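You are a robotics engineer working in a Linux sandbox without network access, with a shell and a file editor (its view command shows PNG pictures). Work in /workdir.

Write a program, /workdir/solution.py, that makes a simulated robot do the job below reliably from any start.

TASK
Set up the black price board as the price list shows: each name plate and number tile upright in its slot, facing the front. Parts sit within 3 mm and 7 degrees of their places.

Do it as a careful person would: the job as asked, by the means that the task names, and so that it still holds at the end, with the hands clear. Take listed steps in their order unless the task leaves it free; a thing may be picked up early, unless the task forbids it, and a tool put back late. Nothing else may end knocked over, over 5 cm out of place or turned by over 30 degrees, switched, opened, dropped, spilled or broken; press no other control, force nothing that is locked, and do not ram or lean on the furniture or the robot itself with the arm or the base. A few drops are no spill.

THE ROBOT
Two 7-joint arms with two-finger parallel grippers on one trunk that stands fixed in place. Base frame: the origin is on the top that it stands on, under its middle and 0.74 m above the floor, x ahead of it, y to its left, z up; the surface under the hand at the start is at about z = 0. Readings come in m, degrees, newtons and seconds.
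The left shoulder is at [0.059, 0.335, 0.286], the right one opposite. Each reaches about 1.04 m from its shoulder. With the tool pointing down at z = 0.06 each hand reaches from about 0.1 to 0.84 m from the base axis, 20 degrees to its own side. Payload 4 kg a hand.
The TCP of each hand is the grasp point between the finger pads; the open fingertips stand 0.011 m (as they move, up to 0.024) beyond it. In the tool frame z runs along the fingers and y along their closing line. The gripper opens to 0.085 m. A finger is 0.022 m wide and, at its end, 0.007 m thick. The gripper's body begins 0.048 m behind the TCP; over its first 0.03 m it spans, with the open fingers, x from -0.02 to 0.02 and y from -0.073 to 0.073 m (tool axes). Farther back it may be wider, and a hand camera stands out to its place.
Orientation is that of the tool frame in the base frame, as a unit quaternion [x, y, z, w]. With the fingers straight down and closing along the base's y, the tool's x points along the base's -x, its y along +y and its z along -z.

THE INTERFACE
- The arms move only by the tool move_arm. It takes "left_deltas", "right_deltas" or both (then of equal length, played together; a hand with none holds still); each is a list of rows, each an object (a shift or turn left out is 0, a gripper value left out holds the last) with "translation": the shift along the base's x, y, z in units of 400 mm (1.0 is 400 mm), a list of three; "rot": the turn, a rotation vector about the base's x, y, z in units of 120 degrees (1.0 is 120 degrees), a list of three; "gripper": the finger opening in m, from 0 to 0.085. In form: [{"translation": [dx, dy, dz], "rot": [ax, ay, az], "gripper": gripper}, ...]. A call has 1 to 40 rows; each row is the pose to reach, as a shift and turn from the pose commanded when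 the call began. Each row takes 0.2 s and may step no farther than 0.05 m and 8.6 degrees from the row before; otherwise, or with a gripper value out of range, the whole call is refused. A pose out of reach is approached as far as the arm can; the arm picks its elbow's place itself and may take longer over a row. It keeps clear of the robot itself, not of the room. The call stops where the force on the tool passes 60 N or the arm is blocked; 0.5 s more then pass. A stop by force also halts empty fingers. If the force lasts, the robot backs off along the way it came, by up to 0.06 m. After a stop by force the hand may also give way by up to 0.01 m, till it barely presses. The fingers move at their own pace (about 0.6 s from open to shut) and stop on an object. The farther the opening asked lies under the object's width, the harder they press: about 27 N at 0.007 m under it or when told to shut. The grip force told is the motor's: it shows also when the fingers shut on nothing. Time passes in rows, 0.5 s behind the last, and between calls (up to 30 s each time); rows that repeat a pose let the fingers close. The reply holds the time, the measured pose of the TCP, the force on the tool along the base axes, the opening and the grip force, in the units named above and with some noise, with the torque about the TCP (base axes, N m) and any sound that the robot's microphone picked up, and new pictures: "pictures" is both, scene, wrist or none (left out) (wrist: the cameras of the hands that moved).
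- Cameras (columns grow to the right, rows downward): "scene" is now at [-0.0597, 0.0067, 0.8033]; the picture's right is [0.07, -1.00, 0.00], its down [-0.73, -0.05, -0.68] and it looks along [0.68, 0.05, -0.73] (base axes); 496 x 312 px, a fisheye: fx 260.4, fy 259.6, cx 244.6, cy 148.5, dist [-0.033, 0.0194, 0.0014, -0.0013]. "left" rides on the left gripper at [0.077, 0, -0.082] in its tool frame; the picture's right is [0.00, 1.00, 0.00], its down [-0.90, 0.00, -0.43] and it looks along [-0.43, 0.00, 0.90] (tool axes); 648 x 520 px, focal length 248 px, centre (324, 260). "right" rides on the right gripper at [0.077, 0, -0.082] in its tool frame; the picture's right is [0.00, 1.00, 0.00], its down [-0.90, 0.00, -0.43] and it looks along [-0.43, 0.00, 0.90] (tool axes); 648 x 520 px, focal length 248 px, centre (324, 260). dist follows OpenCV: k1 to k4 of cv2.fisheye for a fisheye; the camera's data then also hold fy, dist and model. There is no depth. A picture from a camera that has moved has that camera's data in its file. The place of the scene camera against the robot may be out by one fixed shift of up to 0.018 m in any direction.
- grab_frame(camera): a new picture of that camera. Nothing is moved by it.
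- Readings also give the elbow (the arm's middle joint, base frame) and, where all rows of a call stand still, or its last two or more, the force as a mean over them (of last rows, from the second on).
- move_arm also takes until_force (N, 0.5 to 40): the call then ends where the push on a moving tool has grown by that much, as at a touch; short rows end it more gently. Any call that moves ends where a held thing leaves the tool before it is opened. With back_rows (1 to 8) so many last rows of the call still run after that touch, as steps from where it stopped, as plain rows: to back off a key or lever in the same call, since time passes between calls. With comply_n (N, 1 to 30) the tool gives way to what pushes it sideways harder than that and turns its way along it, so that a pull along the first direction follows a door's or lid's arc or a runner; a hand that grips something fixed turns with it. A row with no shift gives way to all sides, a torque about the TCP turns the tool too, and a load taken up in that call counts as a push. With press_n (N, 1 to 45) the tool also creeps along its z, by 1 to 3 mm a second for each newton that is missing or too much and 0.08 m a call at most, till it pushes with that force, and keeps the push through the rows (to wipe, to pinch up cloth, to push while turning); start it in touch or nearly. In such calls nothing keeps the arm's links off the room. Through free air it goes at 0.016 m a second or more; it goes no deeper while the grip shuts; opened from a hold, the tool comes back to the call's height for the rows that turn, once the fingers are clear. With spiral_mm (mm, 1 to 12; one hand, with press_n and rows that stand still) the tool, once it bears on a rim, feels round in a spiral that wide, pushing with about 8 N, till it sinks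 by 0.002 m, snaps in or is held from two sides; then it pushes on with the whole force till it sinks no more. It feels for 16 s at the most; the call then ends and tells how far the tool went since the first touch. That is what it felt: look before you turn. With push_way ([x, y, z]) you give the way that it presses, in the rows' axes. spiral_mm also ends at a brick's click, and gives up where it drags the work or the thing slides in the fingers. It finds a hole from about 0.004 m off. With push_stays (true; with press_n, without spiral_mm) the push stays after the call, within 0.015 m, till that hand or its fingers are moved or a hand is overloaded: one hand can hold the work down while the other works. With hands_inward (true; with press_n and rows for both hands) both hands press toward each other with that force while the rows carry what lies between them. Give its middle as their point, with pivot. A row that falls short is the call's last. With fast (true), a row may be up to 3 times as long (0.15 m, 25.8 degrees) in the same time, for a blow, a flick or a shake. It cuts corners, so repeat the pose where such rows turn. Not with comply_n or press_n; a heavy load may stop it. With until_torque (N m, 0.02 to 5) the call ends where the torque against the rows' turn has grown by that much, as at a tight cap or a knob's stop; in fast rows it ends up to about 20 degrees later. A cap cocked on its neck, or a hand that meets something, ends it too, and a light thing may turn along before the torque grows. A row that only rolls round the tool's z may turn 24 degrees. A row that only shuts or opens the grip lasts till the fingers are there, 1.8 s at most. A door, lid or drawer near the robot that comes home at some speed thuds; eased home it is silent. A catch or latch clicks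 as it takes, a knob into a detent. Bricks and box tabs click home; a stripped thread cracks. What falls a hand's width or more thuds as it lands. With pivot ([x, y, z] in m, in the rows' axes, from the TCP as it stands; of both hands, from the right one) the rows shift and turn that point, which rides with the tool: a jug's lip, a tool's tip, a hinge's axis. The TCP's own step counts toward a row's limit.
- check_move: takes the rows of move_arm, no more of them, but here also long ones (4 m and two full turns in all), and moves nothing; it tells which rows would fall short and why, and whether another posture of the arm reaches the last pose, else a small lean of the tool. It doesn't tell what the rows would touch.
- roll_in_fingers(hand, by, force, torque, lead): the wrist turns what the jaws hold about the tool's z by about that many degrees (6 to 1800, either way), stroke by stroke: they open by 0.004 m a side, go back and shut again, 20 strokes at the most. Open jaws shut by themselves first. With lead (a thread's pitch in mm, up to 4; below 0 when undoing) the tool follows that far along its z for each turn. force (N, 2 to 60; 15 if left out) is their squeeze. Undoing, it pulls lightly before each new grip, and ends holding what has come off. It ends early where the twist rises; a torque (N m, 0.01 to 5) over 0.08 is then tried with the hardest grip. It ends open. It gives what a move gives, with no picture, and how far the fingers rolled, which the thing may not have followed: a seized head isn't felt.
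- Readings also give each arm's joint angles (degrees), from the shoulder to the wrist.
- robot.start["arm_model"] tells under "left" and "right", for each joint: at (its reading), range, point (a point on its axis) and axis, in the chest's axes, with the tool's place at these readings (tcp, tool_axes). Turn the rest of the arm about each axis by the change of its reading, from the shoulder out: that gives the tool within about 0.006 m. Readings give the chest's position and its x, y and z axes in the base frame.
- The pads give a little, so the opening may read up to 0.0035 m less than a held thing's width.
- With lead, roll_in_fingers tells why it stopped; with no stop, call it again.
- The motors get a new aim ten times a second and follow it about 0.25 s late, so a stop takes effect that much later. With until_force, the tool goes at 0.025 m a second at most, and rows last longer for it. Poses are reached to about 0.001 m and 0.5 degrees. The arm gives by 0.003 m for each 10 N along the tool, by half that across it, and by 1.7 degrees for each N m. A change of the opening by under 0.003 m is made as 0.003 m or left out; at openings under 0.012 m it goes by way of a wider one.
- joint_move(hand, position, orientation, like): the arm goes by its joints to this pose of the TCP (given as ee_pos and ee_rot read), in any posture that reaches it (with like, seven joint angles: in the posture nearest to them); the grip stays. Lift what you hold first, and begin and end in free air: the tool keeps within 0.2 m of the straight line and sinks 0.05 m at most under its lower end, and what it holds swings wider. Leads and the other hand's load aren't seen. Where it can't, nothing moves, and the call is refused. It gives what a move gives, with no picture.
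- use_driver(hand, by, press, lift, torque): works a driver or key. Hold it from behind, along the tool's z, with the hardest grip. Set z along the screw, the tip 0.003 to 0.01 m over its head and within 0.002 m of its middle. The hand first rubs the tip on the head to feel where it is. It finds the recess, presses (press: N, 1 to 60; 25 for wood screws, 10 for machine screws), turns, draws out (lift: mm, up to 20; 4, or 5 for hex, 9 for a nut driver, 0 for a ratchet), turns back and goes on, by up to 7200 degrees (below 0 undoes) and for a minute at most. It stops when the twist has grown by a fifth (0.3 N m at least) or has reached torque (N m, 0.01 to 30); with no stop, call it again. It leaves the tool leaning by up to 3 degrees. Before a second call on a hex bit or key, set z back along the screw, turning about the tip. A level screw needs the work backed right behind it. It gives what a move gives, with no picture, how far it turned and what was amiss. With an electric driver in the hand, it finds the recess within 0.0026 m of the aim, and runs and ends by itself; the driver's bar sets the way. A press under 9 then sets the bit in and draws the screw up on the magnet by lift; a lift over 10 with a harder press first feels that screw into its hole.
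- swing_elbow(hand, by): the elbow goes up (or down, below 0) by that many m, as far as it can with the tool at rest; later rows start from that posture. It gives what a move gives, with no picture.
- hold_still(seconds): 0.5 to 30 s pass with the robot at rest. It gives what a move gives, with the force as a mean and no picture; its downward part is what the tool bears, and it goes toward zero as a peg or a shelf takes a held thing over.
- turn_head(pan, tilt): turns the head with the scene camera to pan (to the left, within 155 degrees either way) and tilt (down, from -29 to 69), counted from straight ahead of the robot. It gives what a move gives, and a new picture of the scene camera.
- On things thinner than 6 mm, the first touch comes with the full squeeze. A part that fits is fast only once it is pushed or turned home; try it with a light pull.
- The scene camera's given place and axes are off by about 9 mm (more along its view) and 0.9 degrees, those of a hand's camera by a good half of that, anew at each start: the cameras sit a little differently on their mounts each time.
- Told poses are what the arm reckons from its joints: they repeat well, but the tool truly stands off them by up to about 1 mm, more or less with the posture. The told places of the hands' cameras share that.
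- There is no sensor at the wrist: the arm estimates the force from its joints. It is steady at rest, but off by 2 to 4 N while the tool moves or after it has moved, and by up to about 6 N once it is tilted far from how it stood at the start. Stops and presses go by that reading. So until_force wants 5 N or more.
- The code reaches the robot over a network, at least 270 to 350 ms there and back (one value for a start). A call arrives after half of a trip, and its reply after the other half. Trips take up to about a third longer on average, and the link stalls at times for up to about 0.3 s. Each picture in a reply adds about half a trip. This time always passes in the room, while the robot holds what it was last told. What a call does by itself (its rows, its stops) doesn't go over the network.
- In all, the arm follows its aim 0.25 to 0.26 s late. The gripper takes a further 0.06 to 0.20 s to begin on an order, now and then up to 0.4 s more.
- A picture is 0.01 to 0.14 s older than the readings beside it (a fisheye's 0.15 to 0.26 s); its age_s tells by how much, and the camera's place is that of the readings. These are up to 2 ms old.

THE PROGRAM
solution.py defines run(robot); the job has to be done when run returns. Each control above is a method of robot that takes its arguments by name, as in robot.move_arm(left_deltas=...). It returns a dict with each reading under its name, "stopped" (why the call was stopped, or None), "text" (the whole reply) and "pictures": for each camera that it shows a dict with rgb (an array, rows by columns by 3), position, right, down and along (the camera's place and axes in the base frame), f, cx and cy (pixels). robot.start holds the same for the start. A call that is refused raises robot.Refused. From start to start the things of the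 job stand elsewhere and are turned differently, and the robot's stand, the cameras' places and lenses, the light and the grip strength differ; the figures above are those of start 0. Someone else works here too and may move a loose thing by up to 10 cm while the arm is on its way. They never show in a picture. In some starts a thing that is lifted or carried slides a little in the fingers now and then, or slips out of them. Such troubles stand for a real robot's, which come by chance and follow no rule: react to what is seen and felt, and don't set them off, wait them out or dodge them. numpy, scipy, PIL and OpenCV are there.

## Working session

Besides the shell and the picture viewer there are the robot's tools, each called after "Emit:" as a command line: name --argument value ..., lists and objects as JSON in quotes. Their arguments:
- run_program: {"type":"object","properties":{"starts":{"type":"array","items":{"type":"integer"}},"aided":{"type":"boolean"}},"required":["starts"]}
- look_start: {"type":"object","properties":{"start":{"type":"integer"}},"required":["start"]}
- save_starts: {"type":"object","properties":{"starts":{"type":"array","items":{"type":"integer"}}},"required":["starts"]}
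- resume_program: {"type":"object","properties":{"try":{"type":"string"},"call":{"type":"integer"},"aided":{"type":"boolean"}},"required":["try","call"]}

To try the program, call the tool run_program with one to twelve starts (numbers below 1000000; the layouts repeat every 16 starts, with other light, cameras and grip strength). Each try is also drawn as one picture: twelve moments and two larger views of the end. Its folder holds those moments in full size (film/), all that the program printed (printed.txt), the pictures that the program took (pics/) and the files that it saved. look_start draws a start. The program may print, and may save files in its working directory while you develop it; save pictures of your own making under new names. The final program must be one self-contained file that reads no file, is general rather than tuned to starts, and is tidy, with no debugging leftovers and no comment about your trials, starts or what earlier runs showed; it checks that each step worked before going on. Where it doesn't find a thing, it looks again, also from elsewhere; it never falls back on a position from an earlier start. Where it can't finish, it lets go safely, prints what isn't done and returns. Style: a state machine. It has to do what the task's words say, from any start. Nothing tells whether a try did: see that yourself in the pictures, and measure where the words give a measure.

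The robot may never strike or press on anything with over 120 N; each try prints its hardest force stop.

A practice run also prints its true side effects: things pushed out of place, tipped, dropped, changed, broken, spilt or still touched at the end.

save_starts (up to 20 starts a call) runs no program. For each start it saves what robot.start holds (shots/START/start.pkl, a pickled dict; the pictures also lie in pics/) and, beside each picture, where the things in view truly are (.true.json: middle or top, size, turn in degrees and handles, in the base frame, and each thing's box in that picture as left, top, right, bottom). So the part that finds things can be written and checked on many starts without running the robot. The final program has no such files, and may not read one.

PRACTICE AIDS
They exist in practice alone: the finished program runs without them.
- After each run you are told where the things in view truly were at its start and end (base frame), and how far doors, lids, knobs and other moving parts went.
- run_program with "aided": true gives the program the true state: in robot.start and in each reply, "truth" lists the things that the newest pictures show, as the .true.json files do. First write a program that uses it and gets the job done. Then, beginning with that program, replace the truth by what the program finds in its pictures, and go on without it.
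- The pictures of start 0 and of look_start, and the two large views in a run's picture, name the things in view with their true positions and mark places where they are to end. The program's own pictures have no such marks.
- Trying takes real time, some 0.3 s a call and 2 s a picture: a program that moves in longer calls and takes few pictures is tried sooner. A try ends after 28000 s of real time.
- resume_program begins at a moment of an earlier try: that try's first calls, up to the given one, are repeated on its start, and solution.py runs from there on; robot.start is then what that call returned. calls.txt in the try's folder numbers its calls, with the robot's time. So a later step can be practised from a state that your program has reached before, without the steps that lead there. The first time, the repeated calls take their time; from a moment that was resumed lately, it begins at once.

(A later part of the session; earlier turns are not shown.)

View /workdir/dev/m.png

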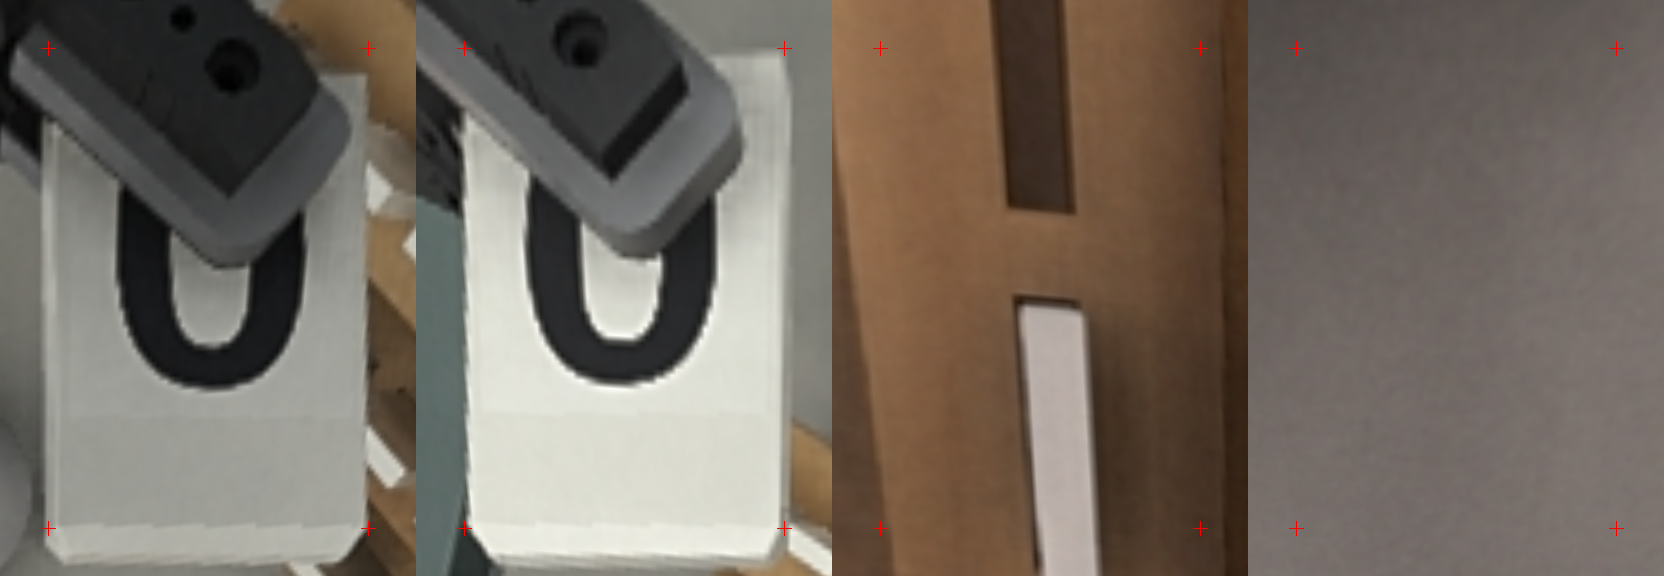

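```bash
cd /workdir/dev; ls; wc -l p*.py; cat build.sh; cat p1_vision.py
```

```text
__pycache__
base.py
build.sh
cal0.pkl
ed.py
geo.py
geo2.py
geo3.py
hand.pkl
layouts.pkl
lst.py
m.png
m0.png
m1.png
mont.py
p1_vision.py
p1b_stray.py
p2_arm.py
p2_old.py
p2b_grips.py
p3_job.py
p3_old.py
p8_data.py
p8_drop.py
p9_debug.py
poses.pkl
rect.py
rl.py
rp.py
sol.py
t1.py
t2.py
t3.py
t31.py
t4.py
t5.py
t6.py
t_cal.py
t_d2.py
t_d3.py
t_d4.py
t_drop.py
t_f.py
t_fk.py
t_fk2.py
t_gl.py
t_gl2.py
t_hand.py
t_hand2.py
t_hb.py
t_hold.py
t_look.py
t_plan.py
t_plan2.py
t_s.py
t_search.py
t_self.py
t_sight.py
t_slide.py
tab.py
x1.py
x2.py
   652 p1_vision.py
    97 p1b_stray.py
   214 p2_arm.py
   184 p2_old.py
    73 p2b_grips.py
   701 p3_job.py
   413 p3_old.py
    31 p8_data.py
    28 p8_drop.py
    96 p9_debug.py
  2489 total
#!/bin/sh
# build.sh [final | drop NP NT | first N]
cd /workdir/dev
cat p1_vision.py p1b_stray.py p2_arm.py p2b_grips.py p3_job.py > sol.py
case "$1" in
final) cp sol.py ../solution.py;;
drop) (cat sol.py p9_debug.py p8_drop.py; echo "_DROP, _NP, _NT = True, $2, $3") > ../solution.py;;
first) (cat sol.py p9_debug.py p8_drop.py; echo "_DROP, _NP = False, $2") > ../solution.py;;
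*) cat sol.py p9_debug.py > ../solution.py;;
esac
python3 -m py_compile ../solution.py && wc -l ../solution.py
"""Set up the price board as the price list shows.

Everything is found with the hand cameras, by fitting box models to the edges
in a picture. A state machine (class Job) reads the list and the racks and then
carries one part after the other from its rack to its slot on the board.

Lengths are in m and angles in degrees; poses are 4 x 4 matrices. In the frame
of a stand or part, x runs to the right as seen from its front, y to its back
and z up.
"""
import itertools
from collections import Counter
from contextlib import suppress
from dataclasses import dataclass
from enum import Enum, auto
from functools import lru_cache

import cv2
import numpy as np
from numpy.linalg import inv, norm
from scipy.ndimage import gaussian_filter, gaussian_filter1d, map_coordinates
from scipy.optimize import least_squares, linear_sum_assignment
from scipy.spatial.transform import Rotation


class Trouble(Exception):
    """A step did not work."""


class NoWay(Trouble):
    """An arm cannot get to a pose."""


# ---------------------------------------------------------------- poses

def frame(shift=(0, 0, 0), turn=(0, 0, 0)):
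    """Pose, or stack of poses, from a shift and a rotation vector."""
    axes = Rotation.from_rotvec(np.array(turn, float), degrees=True).as_matrix()
    pose = np.zeros(np.broadcast_shapes(np.shape(shift), np.shape(turn))[:-1] + (4, 4))
    pose[..., :3, :3], pose[..., :3, 3], pose[..., 3, 3] = axes, shift, 1
    return pose


def offset(six):
    return frame(six[..., :3], six[..., 3:])


def shift_and_turn(pose):
    return np.r_[pose[:3, 3], Rotation.from_matrix(pose[:3, :3]).as_rotvec(degrees=True)]


def apply(pose, points):
    return np.asarray(points) @ np.swapaxes(pose[..., :3, :3], -1, -2) + (
        pose[..., None, :3, 3] if pose.ndim > 2 else pose[:3, 3])


def yaw_of(pose):
    return np.degrees(np.arctan2(pose[1, 0], pose[0, 0]))


def level(pose):
    """The nearest pose that stands upright on the table."""
    return frame((*pose[:2, 3], 0), (0, 0, yaw_of(pose)))


def raised(pose, by):
    return frame((0, 0, by)) @ pose


def gap(pose, other):
    """Distance and angle between two poses."""
    six = shift_and_turn(inv(pose) @ other)
    return np.array([norm(six[:3]), norm(six[3:])])


def unit(vectors):
    return vectors / np.maximum(norm(vectors, axis=-1, keepdims=True), 1e-12)


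def wrap(angle):
    return (angle + 180) % 360 - 180


def ramp(value, low, high):
    return np.clip((value - low) / (high - low), 0, 1)


def grid(*axes):
    return np.array(list(itertools.product(*axes)), float)


# ---------------------------------------------------------------- solids
# A solid is a pose and, in its frame, boxes as (low corner, high corner).

def box(size):
    return np.array([np.outer((-0.5, 0.5), size)])


def slab(height):
    """A solid that fills everything below this height."""
    return np.eye(4), np.array([((-2, -2, -1), (2, 2, height))])


def box_points(low, high, pitch):
    """Points on the faces of a box."""
    points = grid(*(np.linspace(a, b, 2 + int((b - a) / pitch)) for a, b in zip(low, high)))
    return points[np.any((points == low) | (points == high), axis=1)]


def clearance(points, solids):
    """Least distance of points from solids; below 0 inside one."""
    least = np.inf
    for pose, boxes in solids:
        local = apply(inv(pose), points)
        for low, high in boxes:
            beyond = np.maximum(low - local, local - high)
            distance = norm(np.maximum(beyond, 0), axis=-1) + np.minimum(beyond.max(-1), 0)
            least = np.minimum(least, distance.min(-1))
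    return least


def first_hit(origins, rays, solids):
    """After how many of their lengths rays meet a solid."""
    nearest = np.inf
    for pose, boxes in solids:
        starts = np.moveaxis(apply(inv(pose), origins), -1, 0).astype(np.float32)
        paces = np.moveaxis(1 / (rays @ pose[:3, :3] + 1e-9), -1, 0).astype(np.float32)
        for corners in boxes.astype(np.float32):
            cuts = [((low - start) * pace, (high - start) * pace)
                    for low, high, start, pace in zip(*corners, starts, paces)]
            enter, leave = np.max([np.minimum(*cut) for cut in cuts], 0), np.min([np.maximum(*cut) for cut in cuts], 0)
            nearest = np.where((0 < enter) & (enter < leave), np.minimum(nearest, enter), nearest)
    return nearest


# ---------------------------------------------------------------- pictures

DOWN = frame(turn=(0, 180, 0))
MOUNT = frame((0.077, 0, -0.082), (0, -25.5, 0)) @ frame(turn=(0, 0, 90))
FINGERS = np.array([(268, 258), (380, 258), (404, 300), (455, 312), (648, 470),
                    (648, 520), (0, 520), (0, 470), (193, 312), (244, 300)])


class View:
    """A hand camera's picture, with the poses of the camera and the tool."""

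    def __init__(self, picture, tool, mount):
        self.rgb = picture["rgb"].astype(np.float32)
        self.f = picture["f"]
        self.centre = np.array([picture["cx"], picture["cy"]]) - 0.5
        self.tool, self.camera = tool, tool @ mount
        self.free = np.zeros(self.rgb.shape[:2], np.uint8)
        self.free[4:-4, 4:-4] = 1
        cv2.fillPoly(self.free, [FINGERS], 0)
        self.depth = np.full(self.free.shape, np.inf, np.float32)
        self.directions = self.edge_directions()
        self.signs = None  # where the picture shows a part that is being sought

    def project(self, pose, points):
        local = apply(inv(self.camera) @ pose, points)
        return self.centre + self.f * local[..., :2] / np.maximum(local[..., 2:], 1e-3)

    def mask(self, pose, size):
        """Leave out of all fits what a box of this size covers."""
        corners = self.project(pose, grid(*np.outer(size, (-0.5, 0.5))))
        cv2.fillConvexPoly(self.free, cv2.convexHull(corners.round().astype(np.int32)), 0)

    def depth_of(self, solids):
        """For each pixel, how far along the camera's axis it meets one of these solids."""
        rows, columns = np.indices(self.free.shape, np.float32)
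        rays = np.dstack([columns - self.centre[0], rows - self.centre[1], np.full_like(rows, self.f)]) / self.f
        return first_hit(self.camera[:3, 3], rays @ self.camera[:3, :3].T, solids)

    def shows(self, pose, points):
        """Which points are in the picture, and hidden by nothing that is known."""
        pixels, depth = self.project(pose, points), apply(inv(self.camera) @ pose, points)[..., 2]
        return (self.nearest(self.free, pixels) > 0) & (depth < self.nearest(self.depth, pixels) + 0.003)

    def nearest(self, image, pixels):
        """Values of an image at these pixels; those of its rim outside it."""
        rows, columns = self.free.shape
        at = (pixels + 0.5).astype(int)
        return image[at[..., 1].clip(0, rows - 1), at[..., 0].clip(0, columns - 1)]

    def colours(self, pixels):
        return np.stack([map_coordinates(self.rgb[..., c], [pixels[..., 1], pixels[..., 0]],
                                         order=1, mode="nearest") for c in range(3)], -1)

    def edge_directions(self):
        """Normals of colour steps and of bright lines, as vectors of twice their angle."""
        smooth = cv2.GaussianBlur(self.rgb, (0, 0), 0.8)
        dx, dy = (cv2.Sobel(smooth, -1, *order, scale=1 / 8) for order in ((1, 0), (0, 1)))
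        steps = np.dstack([(dx * dx - dy * dy).mean(2), (2 * dx * dy).mean(2)])
        steps /= (dx * dx + dy * dy).mean(2)[..., None] + 16
        xx, xy, yy = (cv2.Sobel(smooth.mean(2), -1, *order, scale=1 / 4)
                      for order in ((2, 0), (1, 1), (0, 2)))
        lines = np.dstack([yy - xx, -2 * xy]) * (xx + yy < 0)[..., None]
        lines /= norm(lines, axis=2, keepdims=True) + 8
        return [cv2.GaussianBlur(image, (0, 0), 1.0) for image in (steps, 1.5 * lines)]

    def table_colour(self):
        pixels = self.project(np.eye(4), grid(np.arange(0.05, 0.6, 0.01), np.arange(-0.6, 0.6, 0.01), [0]))
        colours = self.nearest(self.rgb, pixels[self.nearest(self.free, pixels) > 0])
        plain = colours[np.ptp(colours, axis=1) < 0.2 * colours.max(1)]
        return np.median(plain, axis=0) if len(plain) else np.full(3, 128.0)

    def materials(self):
        """For each material a map, from 0 to 1, of where the picture shows it."""
        rgb = cv2.GaussianBlur(self.rgb, (0, 0), 0.8) / self.table_colour()
        red, green, blue = np.moveaxis(rgb, 2, 0)
        light = rgb.max(2)
        chroma = np.ptp(rgb, axis=2) / (light + 0.15)
        coloured = ramp(chroma, 0.14, 0.24)
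        warm = ramp((green - blue) / (np.abs(red - blue) + 0.02), 0.15, 0.3) * (red > green)
        vivid = np.maximum(ramp(chroma, 0.52, 0.62), ramp(chroma, 0.25, 0.35) * (1 - warm))
        white = ramp(light, 1.1, 1.25) * (1 - coloured)
        wood = coloured * warm
        return {"black": ramp(-light, -0.72, -0.6) * (1 - ramp(chroma, 0.25, 0.35)),
                "white": white, "vivid": vivid, "paper": ramp(light, 0.7, 0.9) * (1 - coloured),
                "tile rack": np.maximum(wood, 0.5 * white), "plate rack": np.maximum(wood, 0.7 * vivid)}


# ---------------------------------------------------------------- model fitting

STEP, LINE, LINE_END = range(3)


class Model:
    """A rigid thing: boxes that hide what is behind them, marks to fit, and
    patches of known material for finding it from afar."""

    def __init__(self):
        self.boxes, self.marks, self.blind_sides, self.patches, self.rim = [], [], [], [], []

    def add_box(self, middle, size):
        self.boxes.append((np.subtract(middle, np.divide(size, 2)), np.add(middle, np.divide(size, 2))))

    def add_mark(self, place, direction, kind=STEP, blind_side=(0, 0, 0)):
        """A point on an edge or line; it does not show to a camera on its blind side."""
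        self.marks.append((*place, *direction, kind))
        self.blind_sides.append(blind_side)

    def add_edge(self, start, end, pitch=0.008, **traits):
        span = np.subtract(end, start)
        count = max(3, round(norm(span) / pitch))
        for share in (np.arange(count) + 1) / (count + 1):
            self.add_mark(start + share * span, unit(span), **traits)

    def add_outline(self, corners, pitch=0.008):
        for start, end in zip(corners, np.roll(corners, 1, axis=0)):
            self.add_edge(start, end, pitch=pitch)

    def visible_marks(self, view, pose, masked):
        marks = np.array(self.marks)
        rays = apply(inv(pose), view.camera[:3, 3]) - marks[:, :3]
        rays[rays == 0] = 1e-9
        shown = (rays * self.blind_sides).sum(1) <= 0
        for low, high in self.boxes:
            cuts = (np.array([low + 1e-4, high - 1e-4])[:, None] - marks[:, :3]) / rays
            shown &= cuts.max(0).min(1) < np.maximum(cuts.min(0).max(1), 0)
        if masked:
            shown &= view.shows(pose, marks[:, :3])
        return marks[shown]


def rectangle(middle, size):
    """Corners of a level rectangle."""
    return middle + np.array([(-1, -1, 0), (1, -1, 0), (1, 1, 0), (-1, 1, 0)]) * (size[0] / 2, size[1] / 2, 0)


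def mark_normals(view, pose, marks):
    """Where the marks fall in the picture, and the directions across them."""
    pixels = view.project(pose, marks[:, :3])
    along = unit(view.project(pose, marks[:, :3] + 1e-3 * marks[:, 3:6]) - pixels)
    return pixels, np.where(marks[:, 6:] == LINE_END, along, along[:, ::-1] * (-1, 1))


def crosswise(marks):
    """Which marks fix a thing's place along its x."""
    return (np.abs(marks[:, 3]) < 0.5) | (marks[:, 6] == LINE_END)


def sweep(view, model, pose, offsets, masked=True):
    """Of these offsets from a pose, the one whose marks lie best on the picture's edges."""
    marks = model.visible_marks(view, pose, masked)
    x, y = mark_normals(view, pose, marks)[1].T
    doubled = np.stack([x * x - y * y, 2 * x * y], 1) * np.where(crosswise(marks), 3, 1)[:, None]
    poses = pose @ offset(offsets)

    def agreement(kind, image, beyond=0.0):
        some = marks[:, 6] == kind
        pixels = view.project(poses, marks[some, :3] + beyond * marks[some, 3:6])
        return np.einsum("pmk,mk->p", view.nearest(view.directions[image], pixels), doubled[some])

    score = (agreement(STEP, STEP) + agreement(LINE, LINE)
             + (agreement(LINE_END, LINE, 0.002) - agreement(LINE_END, LINE, -0.002)) / 6
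             - 1e-3 * norm(offsets / np.maximum(np.abs(offsets).max(0), 1e-9), axis=1))
    return poses[score.argmax()]


def trace(view, pose, marks, reach):
    """The picture's edges within reach (pixels) of the marks: places, normals, which were found."""
    pixels, normals = mark_normals(view, pose, marks)
    across = np.arange(-reach - 3, reach + 3.1, 0.25)
    sideways = normals[:, ::-1] * (-1, 1) * np.where(marks[:, 6:] == LINE_END, 0.4, 1)
    profiles = np.mean([view.colours((pixels + side * sideways)[:, None] + normals[:, None] * across[:, None])
                        for side in (-1, 0, 1)], axis=0)
    steps = norm(gaussian_filter1d(profiles, 3, axis=1, order=1), axis=2) * 4 / np.sqrt(3)
    lines = gaussian_filter1d(profiles.mean(2), 4.5, axis=1, order=2) * -16
    response = np.where(marks[:, 6:] == LINE, lines, steps)
    before, middle, after = response[:, :-2], response[:, 1:-1], response[:, 2:]
    across = across[1:-1]
    peak = (middle > before) & (middle >= after) & (middle > 2.5) & (np.abs(across) <= reach)
    merit = peak * np.sqrt(np.abs(middle)) * np.exp(-(across / reach) ** 2)
    best = np.arange(len(marks)), merit.argmax(1)
    bend = np.minimum((before - 2 * middle + after)[best], -1e-6)
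    found = across[best[1]] + (0.125 * (before - after)[best] / bend).clip(-0.2, 0.2)
    return pixels + normals * found[:, None], normals, peak[best]


@dataclass
class Fit:
< truncated lines 408-418 >
...osswise ones, whichever is less."""
        cross = crosswise(self.marks)
        return min(self.matched[some].sum() / (some.sum() + 3) for some in (cross, ~cross))


def fit(views, model, prior, spread, start=None, masked=True, reaches=(4, 2.5, 1.5)):
    """Fit a model's marks to pictures. Spread: how far the pose may be from the prior, by axis."""
    spread = np.array(spread, float)
    six = np.zeros(6) if start is None else shift_and_turn(inv(prior) @ start) / spread
    probes = np.vstack([np.zeros(6), 1e-3 * np.eye(6)])
    for reach in reaches:
        pose = prior @ offset(six * spread)
        marks = [model.visible_marks(view, pose, masked) for view in views]
        traces = [trace(view, pose, some, reach) for view, some in zip(views, marks)]
        found = np.hstack([hits for _, _, hits in traces])
        for tolerance in (reach / 2, reach / 3, reach / 4, reach / 4):
            poses = prior @ offset((six + probes) * spread)
            misses = np.hstack([((view.project(poses, some[:, :3]) - places) * normals).sum(2)
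                                for view, some, (places, normals, _) in zip(views, marks, traces)])
            slopes = (misses[1:] - misses[0]) / 1e-3
            weighted = slopes * found / (1 + (misses[0] / tolerance) ** 2) / 0.4 ** 2
            six -= np.linalg.solve(weighted @ slopes.T + np.eye(6), weighted @ misses[0] + six)
    return Fit(prior @ offset(six * spread), np.vstack(marks), found & (np.abs(misses[0]) < 0.8))


def best_fit(fits):
    return max(fits, key=lambda found: found.matched.sum() * found.quality, default=None)


def track(view, model, pose, calibrated, span=6):
    """Fit a thing that stands on the table near this pose."""
    pixel = norm(view.camera[:3, 3] - pose[:3, 3] - (0, 0, 0.06)) / view.f
    shifts = 2 * pixel * np.arange(-span, span + 1)
    turns = np.degrees(2 * pixel / 0.12) * np.arange(-4, 5)
    heights = [0] if calibrated else [-0.008, 0, 0.008]
    starts = pose, sweep(view, model, pose, grid(shifts, shifts, heights, [0], [0], turns))
    height, tilt = (0.0015, 0.2) if calibrated else (0.008, 0.8)
    return best_fit(fit([view], model, level(start), (0.02, 0.02, height, tilt, tilt, 5), start) for start in starts)


def search(view, model, calibrated):
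    """The best fit of a thing that may stand anywhere on the table."""
    maps = view.materials()
    maps = {name: np.where(view.free, image, 0.3) for name, image in maps.items()}
    material, points = model.patches[0]
    spots = grid(np.arange(0.05, 0.7, 0.01), np.arange(-0.7, 0.7, 0.01), [0])
    pixels = view.project(np.eye(4), spots + (0, 0, points[:, 2].mean()))
    spots = spots[view.nearest(cv2.blur(maps[material], (21, 21)) * view.free, pixels) > 0.35]
    guesses = []
    for yaw in range(0, 360, 6):
        poses = frame(spots, (0, 0, yaw))
        score = sum(view.nearest(maps[name], view.project(poses, points)).mean(1)
                    for name, points in model.patches)
        if model.rim:
            rim = [view.nearest(maps[material], view.project(poses, points)) for points in model.rim]
            score -= np.min(rim, axis=0).mean(1)
        guesses += [(score[k], yaw, spots[k]) for k in np.argsort(-score)[:40]]
    tried = []
    for _, yaw, spot in sorted(guesses, key=lambda guess: -guess[0]):
        if len(tried) < 8 and all(abs(wrap(yaw - y)) > 10 or norm(spot - s) > 0.025 for y, s in tried):
            tried.append((yaw, spot))
    return best_fit(track(view, model, frame(spot, (0, 0, yaw)), calibrated) for yaw, spot in tried)


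def camera_mount(sightings):
    """A camera's pose in the tool frame, from (view, board's pose) pairs."""
    corners = grid((-0.12, 0.12), (-0.06, 0.06), (0.02, 0.09))
    seen = [apply(inv(view.camera) @ pose, corners) for view, pose in sightings]
    guess = level(sightings[-1][1])

    def misfit(values):
        board = apply(guess @ offset(values[6:]), corners)
        misses = [apply(view.tool @ MOUNT @ offset(values[:6]), local) - board
                  for (view, _), local in zip(sightings, seen)]
        spread = (0.006, 0.006, 0.006, 0.7, 0.7, 0.7, 1, 1, 0.0005, 0.1, 0.1, 10)
        return np.r_[np.ravel(misses) / 0.001, values / spread]

    return MOUNT @ offset(least_squares(misfit, np.zeros(12), x_scale="jac").x[:6])


# ---------------------------------------------------------------- the things of the job

TILE, PLATE, THICK, TALL = 0.04, 0.12, 0.008, 0.06
FLOOR, DEPTH, PLAY = 0.01, 0.014, 0.0008


@dataclass(eq=False)
class Slot:
    stand: "Stand"
    row: int
    x: float
    width: float
    filled: bool

    @property
    def seat(self):
        """Pose of the middle of a seated part, in the stand's frame."""
        y, top = self.stand.step(self.row)
        return frame((self.x, y, top - DEPTH + TALL / 2))

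    @property
    def pose(self):
        return self.stand.pose @ self.seat

    @property
    def column(self):
        return [slot for slot in self.stand.slots if slot.row == self.row].index(self)

    @property
    def name(self):
        return f"{f'digit {self.column}' if self.column else 'name plate'} of step {self.row + 1} from below"


class Stand:
    """A flight of steps with slots in them: the board or a rack."""

    def __init__(self, name, material, width, rows, run, rise, slots, filled):
        self.name, self.material, self.width = name, material, width
        self.rows, self.run, self.rise = rows, run, rise
        self.slots = [Slot(self, row, x, size, filled) for row in range(rows) for x, size in slots]
        self.pose = None

    def step(self, row):
        return (row - (self.rows - 1) / 2) * self.run, FLOOR + DEPTH + row * self.rise

    def model(self):
        model, tops, rim = Model(), [], []
        for row in range(self.rows):
            y, top = self.step(row)
            model.add_box((0, y, top / 2), (self.width, self.run, top))
            corners = rectangle((0, y, top), (self.width, self.run))
            model.add_edge(*corners[:2], 0.014)
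            if row == self.rows - 1:
                model.add_edge(*corners[2:], 0.014)
            for end, outward in ((corners[[0, 3]], -1), (corners[[1, 2]], 1)):
                model.add_edge(*end, blind_side=(outward * (self.material == "black"), 0, 0))
                model.add_edge(*end * (1, 1, 0))
            tops += list(grid(np.linspace(-0.44, 0.44, 8) * self.width, (y - 0.017, y + 0.017), [top]))
            rim += list(grid((-self.width / 2 - 0.015, self.width / 2 + 0.015), (y - 0.015, y + 0.015), [top]))
        for row, side in ((0, -1), (self.rows - 1, 1)):
            y, top = self.step(row)
            rim += list(grid(np.linspace(-0.4, 0.4, 6) * self.width, [y + side * (self.run / 2 + 0.015)], [top]))
        model.patches.append((self.material, np.array(tops)))
        model.rim = [np.array(rim), np.array(rim) * (1, 1, 0)]
        for slot in self.slots:
            if slot.filled:
                model.add_box(slot.seat[:3, 3], (slot.width, THICK, TALL))
        self.add_details(model)
        return model

    def solid(self):
        return self.pose, np.array(self.model().boxes)

    def add_details(self, model):
        raise NotImplementedError


class Rack(Stand):
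    def add_details(self, model):
        tops = []
        for slot in self.slots:
            if slot.filled:
                top = slot.seat[:3, 3] + (0, 0, TALL / 2)
                model.add_outline(rectangle(top, (slot.width, THICK)))
                tops += [top + (share * slot.width, 0, 0) for share in (-0.3, 0, 0.3)]
            else:
                model.add_outline(rectangle((slot.x, *self.step(slot.row)), (slot.width + 2 * PLAY, THICK + 2 * PLAY)))
        if tops:
            model.patches.append(("white" if self.slots[0].width == TILE else "vivid", np.array(tops)))


class Board(Stand):
    TABS = ((-0.022, 0.026, 0.04), (0.048, 0.01, 0.012), (0.164, 0.026, 0.03))

    def __init__(self):
        super().__init__("price board", "black", 0.356, 3, 0.058, 0.03,
                         [(-0.098, PLATE), (0.018, TILE), (0.078, TILE), (0.124, TILE)], False)

    def add_details(self, model):
        for row in range(self.rows):
            y, top = self.step(row)
            for x, width, height in self.TABS:
                model.add_box((x, y, top + height / 2), (width + 0.002, 0.008, height))
        for slot, side in itertools.product(self.slots, (-1, 1)):
            y, top = self.step(slot.row)
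            ends = grid(slot.x + np.array([-1, 1]) * (slot.width / 2 + PLAY), [y + side * 0.00605], [top])
            model.add_edge(*ends, kind=LINE)
            for end, outward in 2 * list(zip(ends, (-1, 1))):
                model.add_mark(end, (outward, 0, 0), LINE_END)


class PriceList:
    """The leaning card: for each step, from the lowest up, a coloured label and three digits."""
    name = "price list"
    CARD = frame((0, -0.0965, 0), (60, 0, 0))
    ROWS, DIGITS = (0.1125, 0.173, 0.2335), (0.08, 0.117, 0.142)
    LABEL_X, LABEL = -0.045, (0.152, 0.048)

    def __init__(self):
        self.pose = None

    def solid(self, margin=0.003):
        """The card and its prop."""
        return self.pose @ self.CARD, np.array([((-0.21, 0, -0.17), (0.21, 0.31, 0))]) + [[-margin], [margin]]

    def label_points(self, row):
        """Points on a label, around its lettering."""
        return apply(self.CARD, grid(self.LABEL_X + np.linspace(-0.065, 0.065, 8),
                                     self.ROWS[row] + np.array([-0.018, 0.018]), [0]))

    def model(self):
        model = Model()
        model.add_outline(apply(self.CARD, rectangle((0, 0.155, 0), (0.42, 0.304))), 0.02)
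        for y in self.ROWS:
            model.add_outline(apply(self.CARD, rectangle((self.LABEL_X, y, 0), self.LABEL)))
        paper = np.r_[grid((-0.13, 0.038), self.ROWS, [0]), grid(np.linspace(-0.19, 0.19, 8), (0.02, 0.065), [0])]
        model.patches = [("vivid", np.vstack([self.label_points(row) for row in range(3)])),
                         ("paper", apply(self.CARD, paper))]
        return model


def part_size(width):
    return np.array([width, THICK, TALL])


@lru_cache
def part_model(width):
    """A tile or plate, a little smaller than its measures, as its rounded corners show."""
    width, tall = width - 0.0005, TALL - 0.0005
    model = Model()
    model.add_box((0, 0, 0), (width, THICK, tall))
    top, bottom = (rectangle((0, 0, z), (width, THICK)) for z in (tall / 2, -tall / 2))
    model.add_outline(top, 0.005)
    model.add_outline(bottom, 0.005)
    for start, end in zip(top, bottom):
        model.add_edge(start, end, pitch=0.006)
    return model


def held_part(view, guess, width):
    """Fit a part in the fingers of the camera's own hand, which sees it edge on; it may have slid down."""
    model, sideways, none = part_model(width), np.linspace(-0.003, 0.003, 25), [0]
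    start = sweep(view, model, guess, grid(none, sideways, none, none, none, none), False)
    slides = grid(sideways[::2], none, np.arange(-0.02, 0.0041, 0.0005), none, range(-2, 3), none)
    return best_fit(fit([view], model, guess, (0.0007, 0.002, 0.006, 0.5, 0.3, 0.5), pose, False, (2.5, 2, 2))
                    for pose in (guess, sweep(view, model, start, slides, False)))


def shown_part(view, tool, grip, width):
    """Fit a part in the other hand; it may have shifted and turned between the finger pads."""
    model, guess, axes = part_model(width), tool @ inv(grip), grip[:3, :3]
    shifts = np.arange(-0.016, 0.0161, 0.001)
    slides = grid(shifts, [0], shifts, [0], range(-18, 19, 2), [0])
    start = sweep(view, model, guess, (slides.reshape(-1, 2, 3) @ axes.T).reshape(-1, 6))
    closing = np.abs(axes[:, 1])
    spread = np.r_[0.005 - 0.004 * closing, 1 + 4 * closing]
    return best_fit(fit([view], model, pose, spread, reaches=(5, 3, 2, 1.5)) for pose in (guess, start))


def stands_in(view, slot):
    """Whether a picture shows a part seated in this slot."""
    view.depth = view.depth_of([slot.stand.solid()])
    found = fit([view], part_model(slot.width), slot.pose, (0.0007, 0.001, 0.0007, 1, 0.5, 0.5))
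    return found.share > 0.5 and np.all(gap(found.pose, slot.pose) < (0.003, 5))


# ---------------------------------------------------------------- reading

def glyph(view, pose, size):
    """The dark sign on a patch of this size about a pose's origin (x right, y up), scaled to a norm."""
    def patch(x, y):
        points = np.stack(np.broadcast_arrays(x[None, :], y[:, None], 0.0), -1)
        return view.colours(view.project(pose, points.reshape(-1, 3))).mean(1).reshape(len(y), len(x))

    x, y = np.linspace(-0.5, 0.5, 36) * size[0], np.linspace(0.5, -0.5, 48) * size[1]
    grey = patch(x, y)
    dark, light = np.percentile(grey, (3, 85))
    ink = ((light - grey) / max(light - dark, 1)).clip(0, 1)
    count, pieces, stats, middles = cv2.connectedComponentsWithStats((ink > 0.45).astype(np.uint8))
    if count < 2 or light - dark < 0.25 * light:
        return np.zeros(24 * 18)
    central = stats[1:, 4] / (1 + (norm(middles[1:] - (18, 24), axis=1) / 8) ** 2)
    ink *= cv2.dilate((pieces == 1 + central.argmax()).astype(np.uint8), np.ones((5, 5), np.uint8))
    moments = cv2.moments(ink)
    scale = np.sqrt(moments["mu02"] / moments["m00"]) / 5.5
    aspect = (x[1] - x[0]) / (y[0] - y[1])
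    warp = np.array([[scale / aspect, 0, moments["m10"] / moments["m00"] - 8.5 * scale / aspect],
                     [0, scale, moments["m01"] / moments["m00"] - 11.5 * scale]])
    sign = cv2.warpAffine(ink, warp, (18, 24), flags=cv2.INTER_LINEAR | cv2.WARP_INVERSE_MAP)
    sign = cv2.GaussianBlur(sign, (0, 0), 0.7) - cv2.GaussianBlur(sign, (0, 0), 3)
    return unit((sign - sign.mean()).ravel())


def hue(view, pose, points):
    """The colour at these points as a unit vector, whatever its brightness and paleness."""
    colour = np.median(view.colours(view.project(pose, points)), axis=0) / view.table_colour()
    return unit(colour - colour.mean())


def part_look(view, pose, width):
    """What tells a part at this pose from the others: a plate's colour or a tile's digit."""
    if width == PLATE:
        return hue(view, pose, grid(np.linspace(-0.05, 0.05, 15), [0], [TALL / 2]))
    return glyph(view, pose @ frame((0, -THICK / 2, 0.007), (90, 0, 0)), (0.032, 0.04))


def listed_look(view, pose, slot):
    """The same for what the price list at this pose shows for a slot of the board."""
    if slot.width == PLATE:
        return hue(view, pose, PriceList().label_points(slot.row))
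    place = frame((PriceList.DIGITS[slot.column - 1], PriceList.ROWS[slot.row] + 0.001, 0))
    return glyph(view, pose @ PriceList.CARD @ place, (0.028, 0.042))


def new_things():
    return (Board(),
            Rack("number rack", "tile rack", 0.22, 3, 0.058, 0.03,
                 [(x, TILE) for x in (-0.081, -0.027, 0.027, 0.081)], True),
            Rack("plate rack", "plate rack", 0.15, 4, 0.052, 0.026, [(0, PLATE)], True),
            PriceList())
```

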